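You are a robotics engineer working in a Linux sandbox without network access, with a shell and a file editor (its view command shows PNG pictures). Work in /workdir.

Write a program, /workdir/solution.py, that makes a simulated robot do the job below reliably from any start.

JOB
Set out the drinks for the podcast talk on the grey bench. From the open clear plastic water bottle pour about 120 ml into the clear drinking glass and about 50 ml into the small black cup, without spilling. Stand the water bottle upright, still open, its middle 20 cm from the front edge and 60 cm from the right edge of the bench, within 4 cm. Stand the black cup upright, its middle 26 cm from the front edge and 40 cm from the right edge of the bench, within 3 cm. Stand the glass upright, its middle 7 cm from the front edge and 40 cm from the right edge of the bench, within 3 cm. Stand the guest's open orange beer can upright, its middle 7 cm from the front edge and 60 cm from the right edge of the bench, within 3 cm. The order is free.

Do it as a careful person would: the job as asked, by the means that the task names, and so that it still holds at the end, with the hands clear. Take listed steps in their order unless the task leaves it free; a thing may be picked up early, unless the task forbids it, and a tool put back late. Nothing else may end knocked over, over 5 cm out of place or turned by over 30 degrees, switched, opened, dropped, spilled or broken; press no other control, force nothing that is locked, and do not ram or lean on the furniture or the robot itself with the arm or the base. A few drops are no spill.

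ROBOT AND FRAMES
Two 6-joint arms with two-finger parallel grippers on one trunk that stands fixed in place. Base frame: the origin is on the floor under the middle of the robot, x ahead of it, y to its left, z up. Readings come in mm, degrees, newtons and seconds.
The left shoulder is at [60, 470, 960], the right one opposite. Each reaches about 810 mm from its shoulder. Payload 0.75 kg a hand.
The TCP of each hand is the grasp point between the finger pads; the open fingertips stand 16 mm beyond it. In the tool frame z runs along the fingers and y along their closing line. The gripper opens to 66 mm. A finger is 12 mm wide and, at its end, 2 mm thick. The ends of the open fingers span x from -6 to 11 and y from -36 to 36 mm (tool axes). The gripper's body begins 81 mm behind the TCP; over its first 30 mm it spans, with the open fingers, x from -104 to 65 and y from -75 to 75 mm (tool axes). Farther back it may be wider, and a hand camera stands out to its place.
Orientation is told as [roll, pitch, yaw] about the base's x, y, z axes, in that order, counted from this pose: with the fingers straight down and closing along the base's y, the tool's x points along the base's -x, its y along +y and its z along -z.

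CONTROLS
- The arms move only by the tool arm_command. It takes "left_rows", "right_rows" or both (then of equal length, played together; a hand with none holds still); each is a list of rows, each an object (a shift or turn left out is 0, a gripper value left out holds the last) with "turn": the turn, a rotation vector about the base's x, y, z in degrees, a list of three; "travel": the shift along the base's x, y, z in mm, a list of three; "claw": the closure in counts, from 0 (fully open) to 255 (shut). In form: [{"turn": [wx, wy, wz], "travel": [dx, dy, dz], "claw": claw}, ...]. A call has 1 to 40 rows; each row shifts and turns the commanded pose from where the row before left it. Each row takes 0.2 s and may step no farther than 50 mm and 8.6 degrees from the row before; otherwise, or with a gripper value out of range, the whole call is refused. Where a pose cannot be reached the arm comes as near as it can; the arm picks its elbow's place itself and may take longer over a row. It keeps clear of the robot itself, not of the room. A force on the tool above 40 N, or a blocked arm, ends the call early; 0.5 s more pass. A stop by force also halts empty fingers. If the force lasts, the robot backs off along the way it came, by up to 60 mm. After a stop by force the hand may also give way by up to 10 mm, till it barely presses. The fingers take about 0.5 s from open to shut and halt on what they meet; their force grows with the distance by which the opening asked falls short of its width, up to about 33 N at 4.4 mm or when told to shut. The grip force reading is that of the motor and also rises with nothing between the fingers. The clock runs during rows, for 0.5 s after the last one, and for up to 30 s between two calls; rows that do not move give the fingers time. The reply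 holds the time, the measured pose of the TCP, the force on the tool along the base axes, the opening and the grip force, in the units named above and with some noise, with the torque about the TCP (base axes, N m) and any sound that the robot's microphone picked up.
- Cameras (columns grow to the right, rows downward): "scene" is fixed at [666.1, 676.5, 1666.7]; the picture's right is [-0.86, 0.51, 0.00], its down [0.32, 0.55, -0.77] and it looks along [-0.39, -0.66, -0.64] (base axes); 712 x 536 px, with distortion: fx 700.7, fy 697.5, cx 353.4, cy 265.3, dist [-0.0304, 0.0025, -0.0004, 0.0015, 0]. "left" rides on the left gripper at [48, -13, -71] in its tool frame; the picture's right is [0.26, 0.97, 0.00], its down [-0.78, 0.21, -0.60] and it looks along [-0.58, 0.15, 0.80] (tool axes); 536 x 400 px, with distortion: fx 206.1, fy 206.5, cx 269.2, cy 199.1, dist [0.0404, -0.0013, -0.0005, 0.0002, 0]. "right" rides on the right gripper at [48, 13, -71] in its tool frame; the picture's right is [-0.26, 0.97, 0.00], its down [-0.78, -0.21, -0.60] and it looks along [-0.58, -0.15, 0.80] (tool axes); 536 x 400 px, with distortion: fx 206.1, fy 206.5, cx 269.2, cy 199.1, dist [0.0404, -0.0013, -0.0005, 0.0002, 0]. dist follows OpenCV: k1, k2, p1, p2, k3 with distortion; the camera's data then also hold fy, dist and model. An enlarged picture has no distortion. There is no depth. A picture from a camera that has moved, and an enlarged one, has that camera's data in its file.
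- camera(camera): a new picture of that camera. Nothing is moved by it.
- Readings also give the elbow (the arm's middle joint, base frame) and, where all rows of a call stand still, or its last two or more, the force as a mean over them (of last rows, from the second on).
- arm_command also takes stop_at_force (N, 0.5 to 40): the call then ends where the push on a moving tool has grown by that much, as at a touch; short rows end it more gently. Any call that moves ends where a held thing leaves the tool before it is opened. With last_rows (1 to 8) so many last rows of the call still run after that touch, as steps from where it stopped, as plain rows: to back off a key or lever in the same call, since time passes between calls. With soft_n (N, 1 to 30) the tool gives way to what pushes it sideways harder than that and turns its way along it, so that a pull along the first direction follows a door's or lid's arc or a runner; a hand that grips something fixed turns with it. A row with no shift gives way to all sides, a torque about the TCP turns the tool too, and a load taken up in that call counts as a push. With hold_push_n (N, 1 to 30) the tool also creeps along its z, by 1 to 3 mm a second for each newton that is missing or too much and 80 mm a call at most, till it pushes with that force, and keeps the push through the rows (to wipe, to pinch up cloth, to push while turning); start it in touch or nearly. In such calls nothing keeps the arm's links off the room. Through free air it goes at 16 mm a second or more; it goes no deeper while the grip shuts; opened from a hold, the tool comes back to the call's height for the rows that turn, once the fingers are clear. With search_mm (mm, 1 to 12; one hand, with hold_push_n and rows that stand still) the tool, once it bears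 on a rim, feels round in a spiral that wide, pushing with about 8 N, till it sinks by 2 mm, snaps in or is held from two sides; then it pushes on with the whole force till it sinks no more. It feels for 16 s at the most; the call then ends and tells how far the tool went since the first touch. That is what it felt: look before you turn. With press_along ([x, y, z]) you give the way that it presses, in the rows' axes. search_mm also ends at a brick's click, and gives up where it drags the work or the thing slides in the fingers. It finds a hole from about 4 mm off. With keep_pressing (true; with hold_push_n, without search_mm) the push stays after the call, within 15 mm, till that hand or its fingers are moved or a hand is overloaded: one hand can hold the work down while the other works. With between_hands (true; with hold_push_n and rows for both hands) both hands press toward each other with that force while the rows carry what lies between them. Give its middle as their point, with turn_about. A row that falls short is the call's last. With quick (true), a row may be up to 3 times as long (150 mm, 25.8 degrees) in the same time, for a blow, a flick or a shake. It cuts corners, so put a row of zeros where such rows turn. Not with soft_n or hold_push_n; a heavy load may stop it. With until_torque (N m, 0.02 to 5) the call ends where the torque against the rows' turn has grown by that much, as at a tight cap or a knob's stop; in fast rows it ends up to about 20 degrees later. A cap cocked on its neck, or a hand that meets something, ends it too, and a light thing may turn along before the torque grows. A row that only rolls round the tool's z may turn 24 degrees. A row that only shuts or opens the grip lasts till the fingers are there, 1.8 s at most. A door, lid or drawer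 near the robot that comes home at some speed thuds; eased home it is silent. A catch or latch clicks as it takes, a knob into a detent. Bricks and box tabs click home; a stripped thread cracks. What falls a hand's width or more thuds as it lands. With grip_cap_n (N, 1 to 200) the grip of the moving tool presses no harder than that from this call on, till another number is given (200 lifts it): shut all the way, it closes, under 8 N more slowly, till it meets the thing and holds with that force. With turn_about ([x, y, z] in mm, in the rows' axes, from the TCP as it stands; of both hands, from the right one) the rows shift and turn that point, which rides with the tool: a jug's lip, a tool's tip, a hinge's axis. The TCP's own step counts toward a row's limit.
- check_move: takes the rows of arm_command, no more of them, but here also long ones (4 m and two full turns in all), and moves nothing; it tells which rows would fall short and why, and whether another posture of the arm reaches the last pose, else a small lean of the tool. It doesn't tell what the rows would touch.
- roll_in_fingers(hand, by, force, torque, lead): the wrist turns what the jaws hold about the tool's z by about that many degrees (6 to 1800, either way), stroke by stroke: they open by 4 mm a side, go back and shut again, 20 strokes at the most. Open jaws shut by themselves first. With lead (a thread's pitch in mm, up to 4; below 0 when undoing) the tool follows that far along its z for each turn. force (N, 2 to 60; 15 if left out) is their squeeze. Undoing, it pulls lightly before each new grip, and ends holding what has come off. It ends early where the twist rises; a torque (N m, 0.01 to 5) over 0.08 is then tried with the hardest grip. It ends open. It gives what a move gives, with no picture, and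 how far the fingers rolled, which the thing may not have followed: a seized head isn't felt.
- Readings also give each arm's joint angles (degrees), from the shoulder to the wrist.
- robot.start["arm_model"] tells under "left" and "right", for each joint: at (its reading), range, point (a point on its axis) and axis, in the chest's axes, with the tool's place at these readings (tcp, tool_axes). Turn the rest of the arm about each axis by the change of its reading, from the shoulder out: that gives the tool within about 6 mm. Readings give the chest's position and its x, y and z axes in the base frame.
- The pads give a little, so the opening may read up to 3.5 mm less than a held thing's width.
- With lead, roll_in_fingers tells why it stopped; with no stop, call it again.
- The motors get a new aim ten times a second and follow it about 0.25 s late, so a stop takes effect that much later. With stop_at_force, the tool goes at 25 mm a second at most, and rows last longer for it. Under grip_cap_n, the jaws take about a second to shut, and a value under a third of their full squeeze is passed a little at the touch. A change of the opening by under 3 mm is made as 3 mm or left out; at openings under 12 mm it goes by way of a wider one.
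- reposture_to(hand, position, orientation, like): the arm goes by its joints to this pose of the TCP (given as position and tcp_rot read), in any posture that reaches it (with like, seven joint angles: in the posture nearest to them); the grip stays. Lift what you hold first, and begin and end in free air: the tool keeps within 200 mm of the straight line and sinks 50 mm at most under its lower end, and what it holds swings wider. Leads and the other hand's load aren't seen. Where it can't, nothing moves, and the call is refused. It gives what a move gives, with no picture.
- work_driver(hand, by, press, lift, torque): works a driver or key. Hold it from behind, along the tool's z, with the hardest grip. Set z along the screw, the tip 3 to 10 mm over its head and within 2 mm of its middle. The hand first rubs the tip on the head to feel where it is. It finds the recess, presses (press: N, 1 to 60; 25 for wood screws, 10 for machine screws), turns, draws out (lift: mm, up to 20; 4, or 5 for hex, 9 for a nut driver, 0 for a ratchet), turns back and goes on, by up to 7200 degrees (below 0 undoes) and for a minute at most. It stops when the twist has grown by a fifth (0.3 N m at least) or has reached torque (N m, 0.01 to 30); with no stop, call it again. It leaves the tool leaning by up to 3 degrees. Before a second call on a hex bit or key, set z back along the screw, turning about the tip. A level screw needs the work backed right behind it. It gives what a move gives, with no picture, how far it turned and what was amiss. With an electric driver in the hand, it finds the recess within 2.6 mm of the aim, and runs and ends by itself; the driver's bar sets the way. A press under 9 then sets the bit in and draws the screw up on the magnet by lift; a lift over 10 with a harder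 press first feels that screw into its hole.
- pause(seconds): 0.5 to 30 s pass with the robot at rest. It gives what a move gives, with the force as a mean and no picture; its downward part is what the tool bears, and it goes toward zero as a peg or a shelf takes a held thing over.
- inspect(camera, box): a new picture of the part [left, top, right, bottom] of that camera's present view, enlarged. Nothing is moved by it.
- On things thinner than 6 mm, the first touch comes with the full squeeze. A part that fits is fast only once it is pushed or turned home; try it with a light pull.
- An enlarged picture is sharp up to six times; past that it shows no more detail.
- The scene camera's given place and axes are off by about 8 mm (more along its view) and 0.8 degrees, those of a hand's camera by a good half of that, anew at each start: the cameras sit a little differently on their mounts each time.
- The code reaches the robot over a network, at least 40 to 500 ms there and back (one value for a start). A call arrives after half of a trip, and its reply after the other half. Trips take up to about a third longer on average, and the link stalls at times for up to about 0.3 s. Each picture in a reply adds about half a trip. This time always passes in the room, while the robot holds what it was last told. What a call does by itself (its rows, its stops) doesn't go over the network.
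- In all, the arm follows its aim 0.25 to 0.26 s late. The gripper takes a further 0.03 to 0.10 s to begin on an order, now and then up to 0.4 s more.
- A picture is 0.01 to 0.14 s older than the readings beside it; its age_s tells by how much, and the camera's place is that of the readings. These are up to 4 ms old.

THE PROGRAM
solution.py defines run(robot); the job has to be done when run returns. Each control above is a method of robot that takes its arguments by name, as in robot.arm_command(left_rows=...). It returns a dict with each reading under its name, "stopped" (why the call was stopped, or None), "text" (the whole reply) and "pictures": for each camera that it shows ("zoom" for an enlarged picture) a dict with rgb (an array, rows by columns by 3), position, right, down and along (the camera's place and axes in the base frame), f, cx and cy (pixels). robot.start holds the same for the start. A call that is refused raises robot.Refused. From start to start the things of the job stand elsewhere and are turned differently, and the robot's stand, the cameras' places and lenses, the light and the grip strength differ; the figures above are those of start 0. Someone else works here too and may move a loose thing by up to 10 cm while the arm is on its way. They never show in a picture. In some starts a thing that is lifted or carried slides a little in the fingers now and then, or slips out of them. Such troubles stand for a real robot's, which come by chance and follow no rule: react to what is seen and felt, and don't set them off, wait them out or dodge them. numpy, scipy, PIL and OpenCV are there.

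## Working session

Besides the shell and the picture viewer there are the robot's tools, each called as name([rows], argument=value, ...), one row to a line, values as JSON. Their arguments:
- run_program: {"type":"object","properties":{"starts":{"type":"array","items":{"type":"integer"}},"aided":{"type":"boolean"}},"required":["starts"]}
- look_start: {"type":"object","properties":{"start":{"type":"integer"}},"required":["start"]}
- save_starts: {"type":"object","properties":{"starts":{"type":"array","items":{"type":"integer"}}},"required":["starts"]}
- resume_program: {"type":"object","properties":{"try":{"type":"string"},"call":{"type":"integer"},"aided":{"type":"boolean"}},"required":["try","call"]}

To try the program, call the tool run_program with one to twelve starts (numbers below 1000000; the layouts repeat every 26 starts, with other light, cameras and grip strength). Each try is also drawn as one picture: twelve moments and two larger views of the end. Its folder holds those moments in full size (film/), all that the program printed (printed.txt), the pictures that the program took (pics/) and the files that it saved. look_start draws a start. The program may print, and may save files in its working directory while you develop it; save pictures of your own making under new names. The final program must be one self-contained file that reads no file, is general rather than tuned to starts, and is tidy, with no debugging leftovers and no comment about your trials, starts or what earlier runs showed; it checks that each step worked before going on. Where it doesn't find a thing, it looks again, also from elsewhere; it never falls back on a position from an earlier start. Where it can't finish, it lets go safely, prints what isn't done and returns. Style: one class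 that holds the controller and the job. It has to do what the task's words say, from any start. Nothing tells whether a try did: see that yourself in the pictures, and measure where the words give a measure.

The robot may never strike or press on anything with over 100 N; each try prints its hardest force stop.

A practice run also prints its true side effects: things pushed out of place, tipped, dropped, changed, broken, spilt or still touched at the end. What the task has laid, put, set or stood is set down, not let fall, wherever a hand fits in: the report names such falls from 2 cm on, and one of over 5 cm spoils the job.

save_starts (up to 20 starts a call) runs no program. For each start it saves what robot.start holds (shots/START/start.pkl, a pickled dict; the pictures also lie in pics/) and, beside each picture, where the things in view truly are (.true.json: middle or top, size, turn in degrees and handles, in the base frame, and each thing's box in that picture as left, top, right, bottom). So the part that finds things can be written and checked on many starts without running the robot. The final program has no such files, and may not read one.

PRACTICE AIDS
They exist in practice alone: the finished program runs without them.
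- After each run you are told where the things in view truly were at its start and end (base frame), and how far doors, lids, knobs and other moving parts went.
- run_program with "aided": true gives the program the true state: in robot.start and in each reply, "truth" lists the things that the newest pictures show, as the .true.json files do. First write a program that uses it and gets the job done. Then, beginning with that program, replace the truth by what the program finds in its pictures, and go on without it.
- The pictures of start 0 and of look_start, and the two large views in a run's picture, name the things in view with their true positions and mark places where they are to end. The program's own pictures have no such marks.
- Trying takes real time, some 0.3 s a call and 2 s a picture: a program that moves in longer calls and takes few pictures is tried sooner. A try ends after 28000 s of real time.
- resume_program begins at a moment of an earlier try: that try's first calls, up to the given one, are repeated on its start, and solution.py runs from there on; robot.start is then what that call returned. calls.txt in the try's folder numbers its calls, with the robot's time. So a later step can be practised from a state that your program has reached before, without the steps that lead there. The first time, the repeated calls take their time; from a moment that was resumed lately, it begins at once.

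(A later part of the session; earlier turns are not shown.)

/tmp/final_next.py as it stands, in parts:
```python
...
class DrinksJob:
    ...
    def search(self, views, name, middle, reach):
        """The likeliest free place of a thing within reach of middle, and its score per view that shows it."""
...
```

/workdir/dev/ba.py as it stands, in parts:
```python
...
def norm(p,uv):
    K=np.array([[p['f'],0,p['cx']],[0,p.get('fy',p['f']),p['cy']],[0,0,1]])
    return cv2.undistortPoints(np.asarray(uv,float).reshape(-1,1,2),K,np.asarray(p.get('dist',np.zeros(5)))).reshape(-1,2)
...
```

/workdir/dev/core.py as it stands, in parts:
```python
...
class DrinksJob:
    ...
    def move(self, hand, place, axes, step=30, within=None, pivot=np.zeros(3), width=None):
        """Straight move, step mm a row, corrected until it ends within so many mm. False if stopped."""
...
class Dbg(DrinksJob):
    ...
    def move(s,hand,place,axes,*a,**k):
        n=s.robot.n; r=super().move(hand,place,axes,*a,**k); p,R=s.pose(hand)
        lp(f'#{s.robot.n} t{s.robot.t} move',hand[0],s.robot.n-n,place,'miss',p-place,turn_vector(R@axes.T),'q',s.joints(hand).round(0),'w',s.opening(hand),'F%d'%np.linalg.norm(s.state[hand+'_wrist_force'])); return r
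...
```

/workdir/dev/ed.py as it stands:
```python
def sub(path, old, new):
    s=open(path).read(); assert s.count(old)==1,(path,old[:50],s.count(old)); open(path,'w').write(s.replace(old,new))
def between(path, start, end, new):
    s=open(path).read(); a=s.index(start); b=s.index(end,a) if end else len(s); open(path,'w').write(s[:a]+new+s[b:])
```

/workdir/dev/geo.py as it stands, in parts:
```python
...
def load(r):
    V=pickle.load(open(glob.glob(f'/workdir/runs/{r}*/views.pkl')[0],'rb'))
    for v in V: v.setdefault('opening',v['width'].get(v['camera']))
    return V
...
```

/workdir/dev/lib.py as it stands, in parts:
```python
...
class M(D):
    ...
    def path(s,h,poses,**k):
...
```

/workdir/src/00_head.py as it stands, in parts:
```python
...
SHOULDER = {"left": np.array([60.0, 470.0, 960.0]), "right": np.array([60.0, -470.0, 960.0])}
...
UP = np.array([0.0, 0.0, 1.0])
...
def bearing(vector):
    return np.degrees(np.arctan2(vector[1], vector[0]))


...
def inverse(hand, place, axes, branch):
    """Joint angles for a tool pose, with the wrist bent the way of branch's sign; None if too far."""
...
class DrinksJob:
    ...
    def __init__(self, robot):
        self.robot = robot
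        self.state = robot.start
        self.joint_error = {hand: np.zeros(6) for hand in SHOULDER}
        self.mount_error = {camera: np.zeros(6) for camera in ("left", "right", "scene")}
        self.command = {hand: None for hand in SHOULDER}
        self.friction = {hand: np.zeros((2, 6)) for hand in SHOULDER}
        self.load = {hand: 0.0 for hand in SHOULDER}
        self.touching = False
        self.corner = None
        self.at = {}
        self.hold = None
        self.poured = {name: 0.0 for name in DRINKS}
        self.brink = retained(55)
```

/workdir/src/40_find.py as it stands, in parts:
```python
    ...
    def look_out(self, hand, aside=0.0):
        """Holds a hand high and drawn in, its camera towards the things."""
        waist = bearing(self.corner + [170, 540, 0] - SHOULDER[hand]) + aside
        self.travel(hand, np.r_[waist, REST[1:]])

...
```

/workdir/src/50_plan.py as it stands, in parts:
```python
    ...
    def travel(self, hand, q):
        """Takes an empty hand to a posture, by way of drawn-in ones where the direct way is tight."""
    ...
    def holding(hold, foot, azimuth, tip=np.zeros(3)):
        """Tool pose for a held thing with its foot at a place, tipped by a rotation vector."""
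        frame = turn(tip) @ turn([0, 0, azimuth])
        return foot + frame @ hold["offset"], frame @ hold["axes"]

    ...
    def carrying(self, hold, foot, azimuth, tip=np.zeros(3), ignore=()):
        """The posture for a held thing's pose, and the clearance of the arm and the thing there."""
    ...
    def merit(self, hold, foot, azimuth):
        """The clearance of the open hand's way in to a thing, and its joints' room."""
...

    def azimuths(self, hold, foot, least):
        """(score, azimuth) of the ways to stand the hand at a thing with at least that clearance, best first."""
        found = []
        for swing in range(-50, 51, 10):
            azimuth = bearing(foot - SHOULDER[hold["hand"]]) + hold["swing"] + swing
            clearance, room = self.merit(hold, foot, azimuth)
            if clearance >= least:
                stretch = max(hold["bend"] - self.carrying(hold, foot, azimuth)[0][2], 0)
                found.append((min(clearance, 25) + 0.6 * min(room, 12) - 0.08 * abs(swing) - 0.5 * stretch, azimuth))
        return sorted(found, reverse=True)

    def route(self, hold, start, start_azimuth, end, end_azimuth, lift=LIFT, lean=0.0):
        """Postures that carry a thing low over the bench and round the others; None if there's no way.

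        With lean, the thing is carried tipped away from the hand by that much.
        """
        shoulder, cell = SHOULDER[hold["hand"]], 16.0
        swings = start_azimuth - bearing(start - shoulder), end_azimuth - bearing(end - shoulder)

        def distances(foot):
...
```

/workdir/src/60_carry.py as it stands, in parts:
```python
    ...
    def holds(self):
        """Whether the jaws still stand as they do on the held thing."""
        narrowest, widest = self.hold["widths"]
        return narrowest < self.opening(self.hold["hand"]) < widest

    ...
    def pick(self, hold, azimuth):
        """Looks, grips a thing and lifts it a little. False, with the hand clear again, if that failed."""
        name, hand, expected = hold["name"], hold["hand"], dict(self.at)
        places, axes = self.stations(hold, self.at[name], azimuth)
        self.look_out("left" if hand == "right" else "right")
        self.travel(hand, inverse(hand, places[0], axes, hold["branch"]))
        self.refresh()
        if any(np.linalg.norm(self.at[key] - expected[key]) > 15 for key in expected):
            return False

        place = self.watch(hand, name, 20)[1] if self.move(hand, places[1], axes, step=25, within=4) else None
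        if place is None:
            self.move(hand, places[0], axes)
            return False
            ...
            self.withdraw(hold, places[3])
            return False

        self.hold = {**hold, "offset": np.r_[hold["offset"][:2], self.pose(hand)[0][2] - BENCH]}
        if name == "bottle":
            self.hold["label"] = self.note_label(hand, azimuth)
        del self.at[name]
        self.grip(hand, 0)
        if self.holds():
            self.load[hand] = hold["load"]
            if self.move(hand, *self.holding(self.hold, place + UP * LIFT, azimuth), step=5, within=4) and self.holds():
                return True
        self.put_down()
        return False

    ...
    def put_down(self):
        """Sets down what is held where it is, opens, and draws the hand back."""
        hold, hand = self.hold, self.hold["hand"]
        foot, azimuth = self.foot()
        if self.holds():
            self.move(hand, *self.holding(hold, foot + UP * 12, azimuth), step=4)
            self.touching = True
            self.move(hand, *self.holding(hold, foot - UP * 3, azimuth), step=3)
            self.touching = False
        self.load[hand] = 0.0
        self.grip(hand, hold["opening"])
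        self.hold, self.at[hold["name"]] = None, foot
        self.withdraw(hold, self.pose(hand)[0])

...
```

View /workdir/dev/m.png

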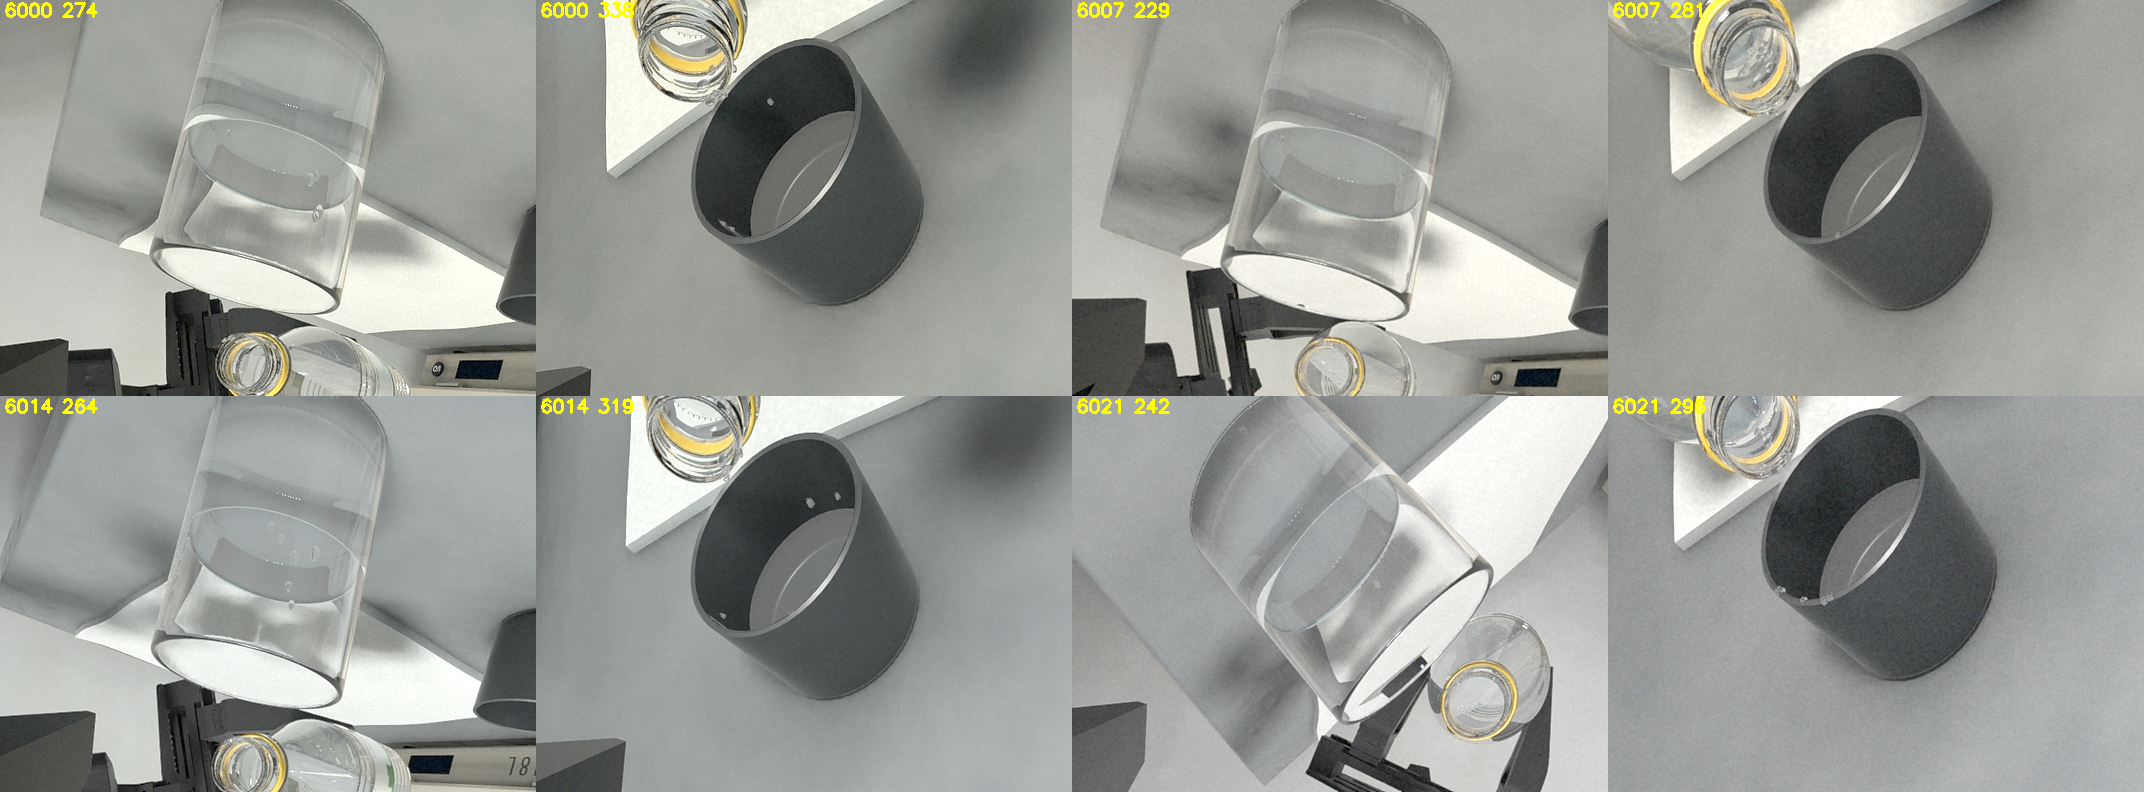

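```bash
cd /workdir; head -5 runs/054_start6000/calls.txt; awk '{print $1,$2,$4}' runs/054_start6000/calls.txt | awk '{printf "%s:%s ", $1, substr($3,1,3)}' | fold -w 220; ls runs/054_start6000; ls runs/054_start6000/pics | tail -5
```

```text
1 1.9 s reposture_to
2 2.0 s camera
3 3.4 s reposture_to
4 3.5 s camera
5 6.4 s reposture_to
1:rep 2:cam 3:rep 4:cam 5:rep 6:cam 7:rep 8:cam 9:rep 10:cam 11:rep 12:cam 13:rep 14:cam 15:rep 16:cam 17:rep 18:cam 19:rep 20:rep 21:cam 22:rep 23:cam 24:rep 25:cam 26:rep 27:cam 28:rep 29:cam 30:rep 31:cam 32:rep 33:ca
m 34:rep 35:cam 36:rep 37:cam 38:rep 39:rep 40:ins 41:ins 42:ins 43:rep 44:rep 45:ins 46:ins 47:ins 48:arm 49:ins 50:arm 51:arm 52:arm 53:ins 54:arm 55:ins 56:ins 57:ins 58:arm 59:arm 60:arm 61:arm 62:arm 63:arm 64:arm 6
5:arm 66:arm 67:arm 68:rep 69:rep 70:ins 71:ins 72:ins 73:rep 74:rep 75:ins 76:ins 77:ins 78:arm 79:ins 80:arm 81:arm 82:arm 83:arm 84:arm 85:ins 86:arm 87:ins 88:ins 89:ins 90:arm 91:arm 92:arm 93:arm 94:arm 95:arm 96:r
ep 97:arm 98:arm 99:arm 100:arm 101:rep 102:rep 103:ins 104:ins 105:ins 106:rep 107:rep 108:ins 109:ins 110:ins 111:arm 112:arm 113:ins 114:arm 115:arm 116:arm 117:ins 118:arm 119:ins 120:ins 121:ins 122:arm 123:arm 124:
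arm 125:arm 126:arm 127:arm 128:arm 129:arm 130:arm 131:arm 132:rep 133:rep 134:ins 135:ins 136:ins 137:rep 138:rep 139:ins 140:ins 141:ins 142:arm 143:ins 144:arm 145:arm 146:arm 147:ins 148:arm 149:ins 150:ins 151:ins 
152:cam 153:arm 154:arm 155:cam 156:arm 157:cam 158:arm 159:rep 160:arm 161:ins 162:arm 163:ins 164:cam 165:arm 166:pau 167:arm 168:pau 169:ins 170:cam 171:arm 172:pau 173:arm 174:pau 175:ins 176:cam 177:arm 178:pau 179:
arm 180:pau 181:ins 182:cam 183:arm 184:pau 185:arm 186:pau 187:ins 188:cam 189:arm 190:pau 191:arm 192:pau 193:ins 194:cam 195:arm 196:pau 197:arm 198:pau 199:ins 200:pau 201:ins 202:cam 203:arm 204:pau 205:arm 206:pau 
207:ins 208:pau 209:ins 210:cam 211:arm 212:pau 213:arm 214:pau 215:ins 216:pau 217:ins 218:cam 219:arm 220:pau 221:arm 222:pau 223:ins 224:pau 225:ins 226:cam 227:arm 228:pau 229:arm 230:pau 231:ins 232:pau 233:ins 234:
cam 235:arm 236:pau 237:arm 238:pau 239:ins 240:pau 241:ins 242:arm 243:rep 244:cam 245:arm 246:cam 247:arm 248:rep 249:arm 250:ins 251:arm 252:ins 253:cam 254:arm 255:pau 256:arm 257:pau 258:ins 259:pau 260:ins 261:cam 
262:arm 263:pau 264:arm 265:pau 266:ins 267:pau 268:ins 269:cam 270:arm 271:pau 272:arm 273:pau 274:ins 275:pau 276:ins 277:cam 278:arm 279:pau 280:arm 281:pau 282:ins 283:pau 284:ins 285:cam 286:arm 287:pau 288:arm 289:
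pau 290:ins 291:pau 292:ins 293:cam 294:arm 295:pau 296:arm 297:pau 298:ins 299:pau 300:ins 301:arm 302:arm 303:rep 304:cam 305:arm 306:cam 307:arm 308:arm 309:arm 310:arm 311:arm 312:arm 313:arm 314:rep 315:rep 316:ins 
317:ins 318:ins 319:rep 320:rep 321:ins 322:ins 323:ins 324:arm 325:ins 326:arm 327:ins 328:arm 329:ins 330:ins 331:ins 332:arm 333:arm 334:arm 335:arm 336:arm 337:arm 338:arm 339:arm 340:arm 341:arm 342:rep 343:rep 344:
ins 345:ins 346:ins calls.txt
film
film.png
pics
printed.txt
solution.py
384_zoom.png
385_zoom.json
385_zoom.png
386_zoom.json
386_zoom.png
```

```bash
cd /workdir; cat > solution.py <<'P'
import cv2, numpy as np
def run(robot):
    print(robot.start["text"][:900])
    for c in ("right","scene"):
        p=robot.camera(camera=c)["pictures"][c]
        cv2.imwrite(f"now_{c}.png", p["rgb"][...,::-1])
P
sed -n '86,99p' runs/054_start6000/calls.txt
```

```text
86 121.0 s arm_command
87 121.1 s inspect
88 121.3 s inspect
89 121.4 s inspect
90 123.4 s arm_command
91 125.4 s arm_command
92 129.2 s arm_command
93 130.0 s arm_command
94 131.8 s arm_command
95 134.3 s arm_command
96 135.1 s reposture_to
97 136.6 s arm_command
98 138.4 s arm_command
99 140.0 s arm_command
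```

resume_program(try="054_start6000", call=95, aided=true)

```text
start 6000: the program ran to its end; ended at 135 s after 2 calls; force stops 1, the hardest at 40 N; side effects: glass is still touched; picture: runs/055_start6000/film.png
truly, at the start (base frame, mm): water bottle middle [468.0, -19.0, 1021.0], turned -144.0 degrees; glass middle [528.0, -240.0, 961.0], turned 117.0 degrees; mixing cup middle [309.0, -185.0, 940.0], turned -68.0 degrees; open beer can middle [279.0, 115.0, 972.0], turned 96.0 degrees; green spray bottle trigger middle [628.0, 474.0, 1105.0], turned to -0.0 degrees (shut 0.0, open 20.0); green spray bottle middle [598.0, 463.0, 1032.0], turned -160.0 degrees; foam windscreen middle [600.0, 745.0, 1126.0], turned -90.0 degrees; hair dryer middle [617.0, 268.0, 942.0], turned -90.0 degrees; cutting comb middle [615.0, 600.0, 917.0], turned 0.0 degrees; desk microphone middle [600.0, 745.0, 1022.0], turned -90.0 degrees; neck brush middle [700.0, 525.0, 980.0], turned -90.0 degrees; face towel middle [471.0, -476.0, 918.0], its own corners [[316.0, -317.0, 918.0], [313.0, -620.0, 921.0], [617.0, -628.0, 918.0], [619.0, -326.0, 918.0]], 100% lying open; hair dryer switch middle [612.0, 227.0, 968.0], slid to 0.0 (shut 0.0, open 12.0)
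truly, at the end (base frame, mm): water bottle middle [468.0, -19.0, 1021.0], turned -144.0 degrees; glass middle [320.0, -247.0, 964.0], turned 135.0 degrees; mixing cup middle [304.0, -122.0, 940.0], turned -92.0 degrees; open beer can middle [279.0, 115.0, 972.0], turned 96.0 degrees; face towel middle [471.0, -476.0, 918.0], its own corners [[316.0, -317.0, 918.0], [313.0, -620.0, 921.0], [617.0, -628.0, 918.0], [619.0, -326.0, 918.0]], 100% lying open; towel warmer door middle [691.0, -445.0, 1062.0], turned to -0.0 degrees (shut 0.0, open 88.0); lid middle [500.0, 80.0, 921.0], turned -90.0 degrees; UV steriliser door middle [691.0, -35.0, 1046.0], turned to -0.0 degrees (shut 0.0, open 88.0)
truly, parts that move: green spray bottle trigger turns from 0 (shut) to 20 (open) degrees: -0 at the start, -0 to -0 on the way, -0 at the end; hair dryer switch slides from 0 (shut) to 12 (open) mm: 0 at the start, 0 to 0 on the way, 0 at the end; towel warmer door turns from 0 (shut) to 88 (open) degrees: -0 at the start, -0 to -0 on the way, -0 at the end; towel warmer power key slides from 0 (shut) to 2 (open) mm: -0 at the start, -0 to -0 on the way, -0 at the end; UV steriliser power key slides from 0 (shut) to 2 (open) mm: -0 at the start, -0 to -0 on the way, -0 at the end; UV steriliser door turns from 0 (shut) to 88 (open) degrees: -0 at the start, -0 to -0 on the way, -0 at the end; stock cabinet second drawer slides from 0 (shut) to 430 (open) mm: 0 at the start, 0 to 0 on the way, 0 at the end
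time_s: 134.3
left_position: [221.2, 203.4, 1218.9]
left_tcp_rot: [-0.6, -29.4, -60.1]
left_wrist_force: [-1.0, -0.2, 0.6]
left_wrist_torque: [-0.02, 0.0, 0.05]
left_gripper_width: 66.0
left_grip_force: 0.0
left_joint angles: [57.7, -21.7, 0.0, 85.6, 1.8, 86.8, -2.3]
left_elbow: [29.8, 516.9, 1261.0]
right_position: [347.9, -275.4, 1020.9]
right_tcp_rot: [-5.5, -34.4, 47.7]
right_wrist_force: [-4.2, -1.9, -3.7]
right_wrist_torque: [0.19, -0.39, 0.07]
right_gripper_width: 3.5
right_grip_force: 32.7
right_joint angles: [32.1, -21.8, 0.0, 126.4, 5.1, 40.9, -16.7]
right_elbow: [12.0, -499.9, 1260.9]
right joints allow a turn about the tool's z of: [190.0, -160.0]
chest position: [-0.0, -0.1, 960.1]
chest axes: [[1.0, 0.0, 0.0001], [0.0, 1.0, 0.0], [-0.0001, 0.0, 1.0]]
stops so far: 1, the hardest at 40 N
stopped in row 9 (right hand): the force on the tool passed its limit at 40 N (the readi
```

```bash
cd /workdir; python3 - <<'P'
import cv2,numpy as np
a=cv2.imread('runs/055_start6000/now_right.png'); b=cv2.imread('runs/055_start6000/now_scene.png')
a=cv2.resize(a,(718,536)); cv2.imwrite('dev/m.png',np.hstack([a,b]))
P
cat > solution.py <<'P'
import cv2, numpy as np
def run(robot):
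    s=robot.start
    print({k:s[k] for k in s if k.startswith("right_")})
    print([ (t['name'],t['centre'],t['tilt'],t['foot_top_z']) for t in robot.camera(camera="right")["truth"] if t['name']=='glass'])
P
```

```text
(no output)
```

View /workdir/dev/m.png

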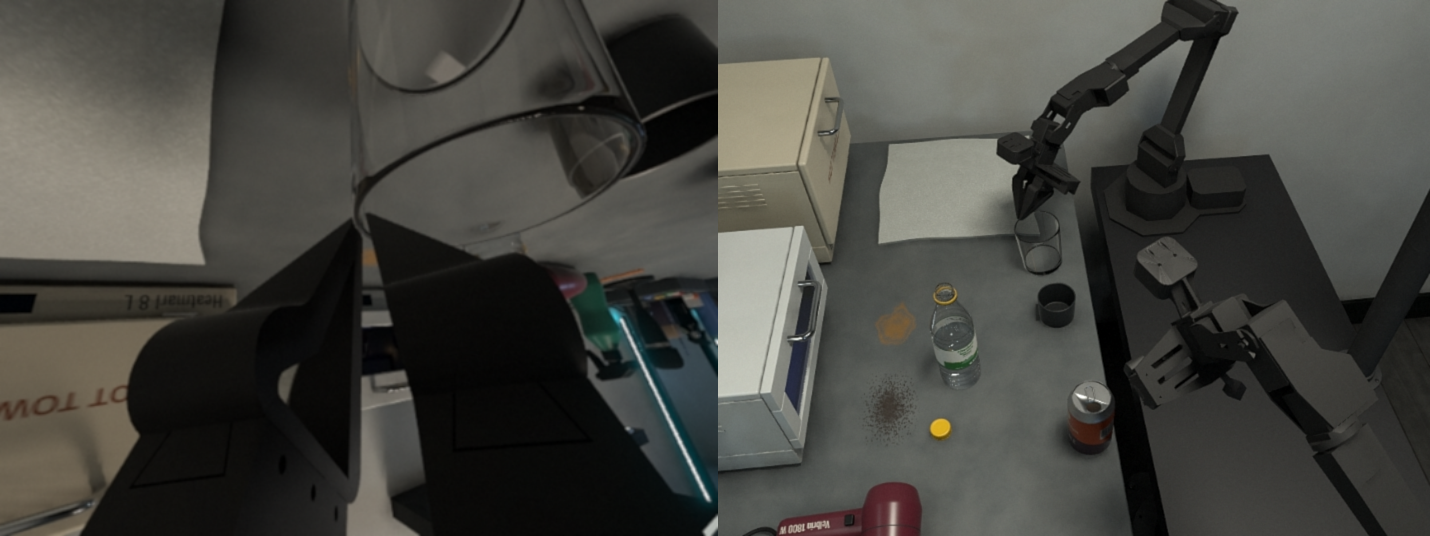

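resume_program(try="054_start6000", call=94, aided=true)

```text
start 6000: the program ran to its end; ended at 132 s after 1 calls; force stops 0; side effects: glass is still touched; picture: runs/056_start6000/film.png
truly, at the start (base frame, mm): water bottle middle [468.0, -19.0, 1021.0], turned -144.0 degrees; glass middle [528.0, -240.0, 961.0], turned 117.0 degrees; mixing cup middle [309.0, -185.0, 940.0], turned -68.0 degrees; open beer can middle [279.0, 115.0, 972.0], turned 96.0 degrees; green spray bottle trigger middle [628.0, 474.0, 1105.0], turned to -0.0 degrees (shut 0.0, open 20.0); green spray bottle middle [598.0, 463.0, 1032.0], turned -160.0 degrees; foam windscreen middle [600.0, 745.0, 1126.0], turned -90.0 degrees; hair dryer middle [617.0, 268.0, 942.0], turned -90.0 degrees; cutting comb middle [615.0, 600.0, 917.0], turned 0.0 degrees; desk microphone middle [600.0, 745.0, 1022.0], turned -90.0 degrees; neck brush middle [700.0, 525.0, 980.0], turned -90.0 degrees; face towel middle [471.0, -476.0, 918.0], its own corners [[316.0, -317.0, 918.0], [313.0, -620.0, 921.0], [617.0, -628.0, 918.0], [619.0, -326.0, 918.0]], 100% lying open; hair dryer switch middle [612.0, 227.0, 968.0], slid to 0.0 (shut 0.0, open 12.0)
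truly, at the end (base frame, mm): water bottle middle [468.0, -19.0, 1021.0], turned -144.0 degrees; glass middle [318.0, -247.0, 962.0], turned 136.0 degrees; mixing cup middle [304.0, -122.0, 940.0], turned -92.0 degrees; open beer can middle [279.0, 115.0, 972.0], turned 96.0 degrees; face towel middle [471.0, -476.0, 918.0], its own corners [[316.0, -317.0, 918.0], [313.0, -620.0, 921.0], [617.0, -628.0, 918.0], [619.0, -326.0, 918.0]], 100% lying open; towel warmer door middle [691.0, -445.0, 1062.0], turned to -0.0 degrees (shut 0.0, open 88.0); lid middle [500.0, 80.0, 921.0], turned -90.0 degrees; UV steriliser door middle [691.0, -35.0, 1046.0], turned to -0.0 degrees (shut 0.0, open 88.0)
truly, parts that move: green spray bottle trigger turns from 0 (shut) to 20 (open) degrees: -0 at the start, -0 to -0 on the way, -0 at the end; hair dryer switch slides from 0 (shut) to 12 (open) mm: 0 at the start, 0 to 0 on the way, 0 at the end; towel warmer door turns from 0 (shut) to 88 (open) degrees: -0 at the start, -0 to -0 on the way, -0 at the end; towel warmer power key slides from 0 (shut) to 2 (open) mm: -0 at the start, -0 to -0 on the way, -0 at the end; UV steriliser power key slides from 0 (shut) to 2 (open) mm: -0 at the start, -0 to -0 on the way, -0 at the end; UV steriliser door turns from 0 (shut) to 88 (open) degrees: -0 at the start, -0 to -0 on the way, -0 at the end; stock cabinet second drawer slides from 0 (shut) to 430 (open) mm: 0 at the start, 0 to 0 on the way, 0 at the end
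{'right_position': [343.3, -275.1, 1021.6], 'right_tcp_rot': [-4.6, -32.3, 47.7], 'right_wrist_force': [5.1, 1.7, 20.9], 'right_wrist_torque': [-0.28, 0.33, 0.08], 'right_gripper_width': 3.5, 'right_grip_force': 32.7, 'right_joint angles': [32.4, -21.5, 0.0, 125.2, 5.1, 44.1, -16.6], 'right_elbow': [14.0, -498.9, 1260.9]}
[('glass', [318.0, -247.0, 962.0], 2, [914.0, 1010.0])]
```

```bash
cd /workdir; cp /tmp/final_next.py solution.py; python3 - <<'P'
import glob,re,collections
D=collections.defaultdict(list)
for f in sorted(glob.glob('runs/0[345]*/log.txt')):
    if int(f[5:8])<37: continue
    L=[l for l in open(f).read().split('\n') if not l.startswith('   SEND')]
    for i,l in enumerate(L):
        if l.startswith('PUT '):
            n=l.split()[1]; g=max(j for j in range(i) if ' grip ' in L[j])
            m=L[g-2:g]
            if all(' move ' in x for x in m):
                miss=[float(re.search(r'miss \[(.*?)\]',x).group(1).split()[2]) for x in m]
                D[n].append((int(m[0].split()[-1][1:]),int(m[1].split()[-1][1:]),round(miss[0]),round(miss[1])))
for n,v in D.items(): print(n,len(v),' '.join('%d/%d(%d,%d)'%x for x in sorted(v)))
P
```

```text
cup 57 5/8(0,3) 5/10(-2,2) 5/10(-1,1) 5/12(-4,4) 6/7(-1,2) 6/7(0,0) 6/8(-1,2) 6/8(0,3) 6/8(2,2) 6/9(-2,2) 6/9(-1,2) 6/9(0,2) 6/10(-1,2) 6/11(-1,2) 6/11(0,2) 6/12(-4,2) 6/12(-4,5) 6/13(-2,4) 6/15(-1,2) 6/16(-2,6) 7/8(0,1) 7/8(0,2) 7/9(-4,2) 7/10(-2,2) 7/10(-2,3) 7/10(-1,2) 7/10(-1,2) 7/10(-1,3) 7/11(-4,2) 7/11(-2,3) 7/11(0,4) 7/12(-1,1) 7/12(-1,2) 7/12(-1,4) 7/13(0,2) 7/13(0,4) 7/14(-2,5) 7/15(-2,2) 7/16(-3,4) 7/16(-2,2) 7/16(-2,3) 7/16(0,4) 7/19(-2,2) 7/21(-1,7) 8/7(0,0) 8/8(-2,0) 8/8(-2,2) 8/10(-3,-1) 8/11(-1,2) 8/11(-1,4) 8/13(-2,3) 8/14(1,3) 8/15(-3,5) 8/16(-1,3) 9/8(-2,0) 9/8(-2,2) 9/12(-1,4)
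glass 49 3/14(0,4) 4/9(0,4) 4/10(0,4) 4/10(1,3) 4/10(1,6) 4/10(2,2) 4/11(0,5) 4/11(1,4) 4/12(0,4) 4/14(2,6) 5/7(1,2) 5/8(1,2) 5/9(1,1) 5/10(-1,6) 5/10(0,4) 5/11(0,3) 5/11(0,4) 5/11(0,5) 5/11(0,6) 5/11(1,2) 5/11(1,4) 5/11(2,4) 5/11(2,5) 5/11(2,5) 5/12(-1,5) 5/12(0,3) 5/12(1,4) 5/12(1,4) 5/12(2,3) 5/13(-1,6) 5/13(0,3) 5/14(0,4) 5/14(1,5) 5/15(0,3) 5/15(1,6) 5/16(2,4) 5/17(0,4) 6/7(0,2) 6/8(2,3) 6/9(-2,4) 6/10(-1,4) 6/10(3,7) 6/11(1,4) 6/11(2,5) 6/11(2,5) 6/12(1,5) 6/15(-1,3) 10/27(6,19) 19/37(13,24)
bottle 98 1/6(1,6) 2/4(1,6) 2/6(1,6) 2/7(4,7) 3/4(-2,3) 3/6(4,4) 3/6(4,8) 3/6(4,10) 3/6(5,8) 3/7(0,7) 3/7(5,10) 3/8(5,8) 3/8(5,9) 3/9(3,10) 3/10(1,4) 4/5(0,8) 4/5(3,6) 4/5(4,4) 4/5(5,7) 4/6(2,5) 4/6(2,6) 4/6(2,7) 4/6(3,4) 4/6(3,5) 4/6(4,7) 4/6(4,8) 4/6(4,8) 4/6(5,4) 4/6(6,8) 4/6(6,8) 4/7(-3,6) 4/7(-2,7) 4/7(0,4) 4/7(0,8) 4/7(4,7) 4/7(4,9) 4/8(-1,6) 4/8(0,7) 4/8(5,9) 4/9(0,9) 4/9(2,7) 4/9(4,9) 5/4(1,4) 5/5(3,3) 5/6(-3,5) 5/6(2,5) 5/6(2,5) 5/6(5,8) 5/6(5,8) 5/6(5,11) 5/6(6,7) 5/7(-3,6) 5/7(-1,7) 5/7(0,2) 5/7(6,2) 5/8(-4,6) 5/8(0,6) 5/8(1,4) 5/8(3,7) 5/8(5,9) 5/8(6,8) 5/9(1,7) 5/9(1,8) 5/9(2,8) 5/10(0,7) 5/11(2,4) 6/3(2,-1) 6/6(2,7) 6/7(-3,4) 6/7(-1,6) 6/7(0,6) 6/8(-3,5) 6/8(-1,4) 6/8(0,6) 6/8(0,7) 6/8(1,6) 6/8(5,6) 6/8(5,8) 6/9(-1,6) 6/9(-1,9) 6/9(0,6) 6/9(0,7) 6/9(5,6) 6/10(-1,8) 6/10(0,7) 7/9(5,8) 7/11(1,15) 7/11(2,7) 7/22(4,8) 8/25(3,6) 10/4(-11,2) 12/17(0,4) 13/5(2,9) 14/8(2,12) 14/19(20,36) 15/7(3,9) 16/23(1,8) 18/20(2,6)
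can 32 3/9(1,3) 4/8(2,3) 5/4(-1,7) 5/6(0,3) 5/6(2,2) 5/7(0,3) 5/7(1,3) 5/7(2,3) 5/9(1,4) 5/11(-3,3) 5/12(3,3) 5/13(0,3) 5/13(0,5) 6/4(-1,2) 6/5(0,3) 6/6(0,2) 6/6(1,4) 6/8(0,3) 6/8(1,2) 6/9(0,3) 6/9(1,3) 6/9(2,5) 6/10(0,5) 6/12(2,3) 6/15(0,4) 6/16(0,8) 7/5(1,3) 7/9(0,3) 7/9(3,3) 7/10(0,3) 7/10(1,3) 7/11(1,4)
```

```bash
cd /workdir; cp -r src /tmp/src_bak9; python3 - <<'P'
import sys; sys.path.insert(0,'dev')
from ed import *
between('src/60_carry.py','''        if self.holds():
            self.move(hand, *self.holding(hold, foot + UP * 12''','''        self.load[hand] = 0.0
''','''        for height in (12, 4, -3) if self.holds() else ():
            self.touching = height < 12
            moved = self.move(hand, *self.holding(hold, foot + UP * height, azimuth), step=4 if height > 4 else 3)
            if not moved or self.state[hand + "_wrist_force"][2] > 13:
                break
        self.touching = False
''')
sub('src/60_carry.py','''"""Sets down what is held where it is, opens, and draws the hand back."""''','''"""Lowers what is held until the bench bears it, opens, and draws the hand back."""''')
sub('src/60_carry.py','''        self.look_out("left" if hand == "right" else "right")
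        self.travel(hand, inverse(hand, places[0]''','''        self.vain_tries.append((self.at[name], azimuth))
        self.look_out("left" if hand == "right" else "right")
        self.travel(hand, inverse(hand, places[0]''')
sub('src/60_carry.py',''' and self.holds():
                return True
''',''' and self.holds():
                self.vain_tries.pop()
                return True
''')
sub('src/00_head.py','''        self.hold = None
''','''        self.hold = None
        self.vain_tries = []
''')
between('src/50_plan.py','    def azimuths(','    def route(','''    def azimuths(self, hold, foot, least):
        """(score, azimuth) of the ways to stand the hand at a thing with at least that clearance, best first.

        A way that has been tried in vain at this place counts for less.
        """
        found = []
        for swing in range(-50, 51, 10):
            azimuth = bearing(foot - SHOULDER[hold["hand"]]) + hold["swing"] + swing
            clearance, room = self.merit(hold, foot, azimuth)
            if clearance >= least:
                stretch = max(hold["bend"] - self.carrying(hold, foot, azimuth)[0][2], 0)
                tries = sum(np.linalg.norm(foot - place) < 15 and abs(azimuth - tried) < 12
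                            for place, tried in self.vain_tries)
                score = min(clearance, 25) + 0.6 * min(room, 12) - 0.08 * abs(swing) - 0.5 * stretch - 4 * tries
                found.append((score, azimuth))
        return sorted(found, reverse=True)

''')
P
diff /tmp/src_bak9/60_carry.py src/60_carry.py; cat src/20_cam.py src/40_find.py
```

```text
47a48
>         self.vain_tries.append((self.at[name], azimuth))
74a76
>                 self.vain_tries.pop()
92c94
<         """Sets down what is held where it is, opens, and draws the hand back."""
---
>         """Lowers what is held until the bench bears it, opens, and draws the hand back."""
95,99c97,102
<         if self.holds():
<             self.move(hand, *self.holding(hold, foot + UP * 12, azimuth), step=4)
<             self.touching = True
<             self.move(hand, *self.holding(hold, foot - UP * 3, azimuth), step=3)
<             self.touching = False
---
>         for height in (12, 4, -3) if self.holds() else ():
>             self.touching = height < 12
>             moved = self.move(hand, *self.holding(hold, foot + UP * height, azimuth), step=4 if height > 4 else 3)
>             if not moved or self.state[hand + "_wrist_force"][2] > 13:
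>                 break
>         self.touching = False
    # ----------------------------------------------------------------- cameras

    def photograph(self, camera, box=None):
        """A new view of a camera, or of a box in it; free of distortion, with its true pose."""
        if box is None:
            picture = self.robot.camera(camera=camera)["pictures"][camera]
        else:
            picture = self.robot.inspect(camera=camera, box=[int(v) for v in box])["pictures"]["zoom"]
        focal = np.array([picture["f"], picture.get("fy", picture["f"])])
        image = np.ascontiguousarray(picture["rgb"])
        if "dist" in picture:
            lens = np.array([[focal[0], 0, picture["cx"]], [0, focal[1], picture["cy"]], [0, 0, 1]])
            maps = cv2.initUndistortRectifyMap(lens, np.asarray(picture["dist"]), None, lens,
                                               image.shape[1::-1], cv2.CV_32FC1)
            image = cv2.remap(image, *maps, cv2.INTER_CUBIC, borderMode=cv2.BORDER_REPLICATE)
        axes = Rotation.from_matrix(np.stack([picture[k] for k in ("right", "down", "along")], 1)).as_matrix()
        view = {"camera": camera, "image": image, "focal": focal,
                "centre": np.array([picture["cx"], picture["cy"]]),
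                "read": (np.asarray(picture["position"], float), axes)}
        if camera != "scene":
            view.update(joints=self.read_joints(camera), opening=self.opening(camera))
        self.correct(view)
        return view

    def correct(self, view):
        """Puts a view's camera where the joint and mount errors found so far say it truly was."""
        camera, (place, axes) = view["camera"], view["read"]
        mount = self.mount_error[camera]
        if camera == "scene":
            view["place"], view["axes"] = place + mount[:3], turn(mount[3:]) @ axes
            return
        read_place, read_axes = forward(camera, view["joints"])
        true_place, true_axes = forward(camera, view["joints"] + self.joint_error[camera])
        view["place"] = true_place + true_axes @ (read_axes.T @ (place - read_place) + mount[:3])
        view["axes"] = true_axes @ turn(mount[3:]) @ read_axes.T @ axes

    def enlarge(self, camera, point, radius):
        """An enlarged view of a ball round a point."""
        picture = self.robot.start["pictures"][camera]
        size = np.array(picture["rgb"].shape[1::-1])
        view = {"focal": picture["f"], "centre": np.array([picture["cx"], picture["cy"]])}
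        if camera == "scene":
            view.update(place=picture["position"], axes=np.stack([picture[k] for k in ("right", "down", "along")], 1))
        else:
            tcp, tool = self.pose(camera)
            view.update(place=tcp + tool @ (CAMERA_PLACE[camera] + self.mount_error[camera][:3]),
                        axes=tool @ CAMERA_AXES[camera])
        ray = (point - view["place"]) @ view["axes"]
        half = size * np.clip(radius * view["focal"] * np.linalg.norm(ray) / ray[2] ** 2 / size[1], 1 / 12, 0.5)
        middle = np.clip(project(view, point), half, size - half)
        return self.photograph(camera, np.round(np.r_[middle - half, middle + half]))

    def looking(self, hand, eye, target, roll=0.0, above=10.0):
        """Tool pose that has the hand's camera at eye and target so many degrees off the fingers' side."""
        ray = unit(np.asarray(target, float) - eye)
        axes = pointing(bearing(ray), np.degrees(np.arcsin(-ray[2])) + 35.2 - above)
        seen = axes @ CAMERA_AXES[hand] @ [0, -np.sin(np.radians(above)), np.cos(np.radians(above))]
        axes = turn(ray * roll) @ Rotation.align_vectors([ray], [seen])[0].as_matrix() @ axes
        return eye - axes @ CAMERA_PLACE[hand], axes

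    def unhidden(self, view, margin=1.5):
        """Mask of the pixels that the picture's border and the camera's own fingers leave free."""
        mask = np.zeros(view["image"].shape[:2], np.uint8)
        mask[6:-6, 6:-6] = 1
        hand = view["camera"]
        if hand != "scene":
            tcp, tool = forward(hand, view["joints"] + self.joint_error[hand])
            for side in (-1, 1):
                corners = (FINGER_CORNERS + [0, view["opening"] / 2, 0]) * [1, side, 1]
                corners = corners[:, None] + margin * np.array([[1, 1, 0], [1, -1, 0], [-1, 1, 0], [-1, -1, 0]])
                outline = project(view, tcp + corners.reshape(-1, 3) @ tool.T).astype(np.int32)
                cv2.fillConvexPoly(mask, cv2.convexHull(outline), 0)
        return mask

    @staticmethod
    def brightness(view):
        """A view's brightness, evened out between dim and bright light."""
        grey = view["image"].astype(np.float32).mean(2) + 2
        return np.clip(255 * (grey / np.percentile(grey, 98)) ** 0.6, 0, 255).astype(np.float32)


    # ---------------------------------------------------------- finding things

    @staticmethod
    def colours(view):
        """Maps, from 0 to 1, of the colours by which the things are known."""
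        if "colours" not in view:
            image = cv2.GaussianBlur(view["image"].astype(np.float32), (0, 0), 0.6)
            red, green, blue = np.log(image + 4).transpose(2, 0, 1)
            warm, cool = red - green, blue - green
            warm, cool = warm - np.median(warm), cool - np.median(cool)
            view["colours"] = {name: np.clip(share, 0, 1).astype(np.float32) for name, share in {
                "orange": np.minimum(warm - 0.25, -cool) * 4,
                "yellow": np.minimum(-cool - 0.15, 0.55 - warm) * 3,
                "green": np.minimum(-warm - 0.08, -cool - 0.03) * 5,
                "dark": (np.percentile(green, 70) - green - 0.3) * 3 - np.abs(warm) * 3}.items()}
        return view["colours"]

    @staticmethod
    def edges(view, blur):
        """Edge strength and direction (as a doubled angle) per pixel, whatever the contrast."""
        if ("edges", blur) not in view:
            image = cv2.GaussianBlur(np.sqrt(view["image"].astype(np.float32) + 2), (0, 0), 0.5 + blur / 4)
            gx, gy = cv2.Scharr(image, -1, 1, 0), cv2.Scharr(image, -1, 0, 1)
            tensor = np.dstack([(gx * gx - gy * gy).sum(2), 2 * (gx * gy).sum(2), (gx * gx + gy * gy).sum(2)])
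            tensor = cv2.GaussianBlur(tensor, (0, 0), blur)
            usual = cv2.GaussianBlur(tensor[..., 2], (0, 0), 2 * blur + 1) + 3 * np.median(tensor[..., 2])
            view["edges", blur] = tensor[..., :2] / np.sqrt(usual * (usual + tensor[..., 2]))[..., None]
        return view["edges", blur]

    @staticmethod
    def sample(layer, pixels):
        """Values of a picture layer at an array of rows of pixels; zero outside."""
        return np.concatenate([cv2.remap(layer, part.astype(np.float32), None, cv2.INTER_LINEAR)
                               for part in np.array_split(pixels, len(pixels) // 30000 + 1)])

    def along_edges(self, view, points, tangents, blur):
        """How well the view's edges bear out a line at these points, and which points are in view."""
        pixels = project(view, points)
        way = project(view, points + tangents) - pixels
        doubled = np.stack([way[..., 1] ** 2 - way[..., 0] ** 2, -2 * way[..., 0] * way[..., 1]], -1)
        doubled /= np.linalg.norm(doubled, axis=-1, keepdims=True) + 1e-9
        seen = self.sample(self.unhidden(view), pixels)
        return (self.sample(self.edges(view, blur), pixels) * doubled).sum(-1) * seen, seen

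    def likeness(self, view, name, places, slack, frames=np.eye(3)):
        """How much the view speaks for the thing at each place (turned by frames), and how much of it is in view."""
        thing, places, to_base = THINGS[name], places[:, None], np.swapaxes(frames, -1, -2)
        offset = (view["place"] - places) @ frames * [1, 1, 0]
        near, distance = unit(offset), np.linalg.norm(offset, axis=-1, keepdims=True)
        side = np.cross(UP, near)

        def surface(radius, height, angle):
            outward = near * np.cos(angle) + side * np.sin(angle)
            return places + (outward * radius + UP * height) @ to_base, np.cross(UP, outward) @ to_base

        lines = [surface(radius, height, np.radians(np.linspace(-span, span, span // 12, endpoint=span < 170))[:, None])
                 for radius, height, span in thing["rims"]]
        radius, height = np.linspace(*thing["wall"], 6).T[..., None]
        for sign in (-1, 1):
            points = surface(radius, height, sign * np.arccos(np.minimum(radius / distance, 1)))[0]
            lines.append((points, unit(points[:, -1:] - points[:, :1]) + 0 * points))
        scale = view["focal"][0] / np.linalg.norm(view["place"] - lines[0][0].mean((0, 1)))
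        blur = float(np.clip(round(slack * scale * 2) / 2, 1, 6))
        match, seen = self.along_edges(view, *(np.concatenate(part, 1) for part in zip(*lines)), blur)
        score, shown = match.mean(1), seen.mean(1)
        for colour, radius, lowest, highest, span in thing["paint"]:
            height = np.resize([lowest, highest, (lowest + highest) / 2], 9)[:, None]
            pixels = project(view, surface(radius, height, np.radians(np.linspace(-span, span, 9))[:, None])[0])
            paint = (self.sample(self.colours(view)[colour], pixels) - 0.4) * self.sample(self.unhidden(view), pixels)
            score = score + 0.3 * paint.mean(1) / len(thing["paint"])
        return score, shown

    def search(self, views, name, middle, reach):
        """The likeliest free place of a thing within reach of middle, and its score per view that shows it."""
        def best(middle, reach, step, count):
            xs, ys = (np.arange(-half, half + 0.01, step) for half in np.broadcast_to(reach, 2))
            places = middle + np.stack(np.meshgrid(xs, ys, [0.0]), -1).reshape(-1, 3)
            score, shown = np.hstack([
                np.sum([self.likeness(view, name, part, max(step / 2, 1.5)) for view in views], 0)
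                for part in np.array_split(places, len(places) // 2000 + 1)])
            grid = score - 0.5 * THINGS[name]["sure"] * shown
            for other, place in self.at.items():
                grid[(other != name) & (np.linalg.norm(places - place, axis=1) < 55)] = -9
            grid = grid.reshape(len(ys), len(xs)).astype(np.float32)
            peaks = np.flatnonzero(grid == cv2.dilate(grid, np.ones((7, 7))))
            return [(grid.flat[k], places[k], score[k] / max(shown[k], 0.6))
                    for k in peaks[np.argsort(-grid.flat[peaks])[:count]]]

        found = max((best(peak[1], 5, 1.0, 1)[0] for peak in best(middle, reach, 4.0, 4)), key=lambda peak: peak[0])
        return best(found[1], 1.0, 0.2, 1)[0][1:]

    def find_bench(self, views):
        """The bench's front right corner, from the straight edges at the height of its top; None if unclear."""
        def support(xs, ys, way):
            points = np.stack(np.broadcast_arrays(xs, ys, BENCH), -1)
            return sum(self.along_edges(view, points, way, 1.0)[0].mean(1) for view in views)

        xs, ys = np.arange(150.0, 450.0), np.arange(-950.0, -450.0)
        front = support(xs[:, None], np.linspace(-500, 300, 80), [0, 1, 0])
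        along = xs[front.argmax()] + np.r_[np.linspace(5, 70, 40), np.linspace(80, 400, 25)]
        right = support(along, ys[:, None], [1, 0, 0])
        if min(front.max(), right.max()) < 1.5:
            return None
        return np.array([xs[front.argmax()], ys[right.argmax()], BENCH])

    def align(self, view):
        """Shifts the scene camera, whose place the calibration fixes least, till it sees the things where they are."""
        found = {name: self.search([view], name, place, 24) for name, place in self.at.items()}
        shifts = [self.at[name] - place for name, (place, score) in found.items() if score > THINGS[name]["sure"]]
        if shifts:
            self.mount_error["scene"][:3] += np.median(shifts, 0)

    def survey(self):
        """Looks the bench over, calibrates arms and cameras by those views, and finds the bench and the things."""
        views = []
        for shift in ([0] * 6, [6, 3, -3, 8, -6, -30], [-6, 3, -3, -8, 6, 30]):
            for hand, postures in SURVEY.items():
                for posture in postures:
                    self.reposture(hand, np.add(posture, shift, dtype=float))
                    views.append(self.photograph(hand))
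                self.reposture(hand, REST)
            views.append(self.photograph("scene"))
            views = views[-27:]
            self.at = {}
            self.corner = self.find_bench(views) if self.calibrate(views) > 150 else None
            if self.corner is None:
                continue
            for name in ("can", "cup", "bottle", "glass"):
                place, score = self.search(views, name, self.corner + [210, 650, 0], (200, 400))
                if score > 0.6 * THINGS[name]["sure"]:
                    self.at[name] = place
            if len(self.at) == len(THINGS):
                self.align(views[-1])
                return
        missing = ["bench"] if self.corner is None else [name for name in THINGS if name not in self.at]
        raise RuntimeError(f"the {' and the '.join(missing)} can't be found")

    def imprint(self, view, places, frames, slack):
        """What a view shows on the bottle's label, as a unit vector for each pose of the bottle."""
        red = np.log(view["image"][..., 0].astype(np.float32) + 8)
        detail = cv2.GaussianBlur(red, (0, 0), 2.5 * slack) - cv2.GaussianBlur(red, (0, 0), 7.5 * slack + 4)
        values = self.sample(np.tanh(6 * detail), project(view, places[:, None] + LABEL @ np.swapaxes(frames, 1, 2)))
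        return unit(values - values.mean(1, keepdims=True))

    def fit(self, view, name, poses, spread, label=None):
        """Changes of about that spread with which poses(changes) matches a view best; None if nothing does.

        label, an earlier view of the bottle with its pose there, has the label's print matched as well.
        """
        chance, sure = np.random.default_rng(0), THINGS[name]["sure"]
        changes = chance.normal(size=(4000, len(spread)))
        for slack in (2.0, 1.2, 0.8, 0.5, 0.4, 0.4):
            places, frames = poses(changes * spread)
            score, shown = self.likeness(view, name, places, slack, frames)
            if label:
                score += self.imprint(view, places, frames, slack) @ self.imprint(*label, slack)[0]
            ranks = np.argsort(0.01 * (changes ** 2).sum(1) + 0.5 * sure * shown - score)[:100]
            leaders = changes[ranks]
            first, second, third = leaders[chance.integers(100, size=(3, 2000))]
            changes = np.vstack([leaders, first + (second - third) * chance.uniform(0, 0.7, (2000, 1))])
        return leaders[0] * spread if score[ranks[0]] > 0.8 * sure * max(shown[ranks[0]], 0.6) else None

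    def watch(self, hand, name, leeway):
        """A hand camera's close view of a thing, and where its foot is in that view; None if not within leeway."""
        height, expected = THINGS[name]["height"], self.at[name]
        view = self.enlarge(hand, expected + UP * 0.55 * height, 0.32 * height + 44)
        shift = self.fit(view, name, lambda shifts: (expected + shifts, np.eye(3)), [10, 10, 5])
        return view, expected + shift if shift is not None and np.hypot(*shift[:2]) < leeway else None

    def look_out(self, hand, aside=0.0):
        """Holds a hand high and drawn in, its camera towards the things."""
        waist = bearing(self.corner + [170, 540, 0] - SHOULDER[hand]) + aside
        self.travel(hand, np.r_[waist, REST[1:]])

    def refresh(self):
        """Looks with all free cameras where the things stand now; returns the names of those that weren't seen."""
        views = [self.enlarge(camera, self.corner + [190, 580, 60], 330) for camera in ("left", "right", "scene")
                 if self.hold is None or self.hold["hand"] != camera]
        unseen = []
        for name, last in list(self.at.items()):
            place, score = self.search(views, name, last, 8)
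            strayed = np.abs(place - last).max() > 11
            if strayed or score < 1.3 * THINGS[name]["sure"]:
                elsewhere, better = self.search(views, name, last, 130)
                if better > score + (0 if strayed else 0.1):
                    place, score = elsewhere, better
            if score > THINGS[name]["sure"]:
                self.at[name] = place
            else:
                unseen.append(name)
        return unseen

    def others_moved(self, name):
        """Whether a look past the busy hand shows any other thing well away from its known place."""
        known = dict(self.at)
        self.refresh()
        seen, self.at = self.at, known
        return any(np.linalg.norm(seen[other] - known[other]) > 25 for other in known if other != name)

    def look_round(self):
        """Finds all things anew, from several sides if need be."""
        unseen = set(self.at)
        for aside in (0, -20, 20):
            for hand in SHOULDER:
                self.look_out(hand, aside)
            unseen &= set(self.refresh())
            if not unseen:
                return
        self.survey()
```

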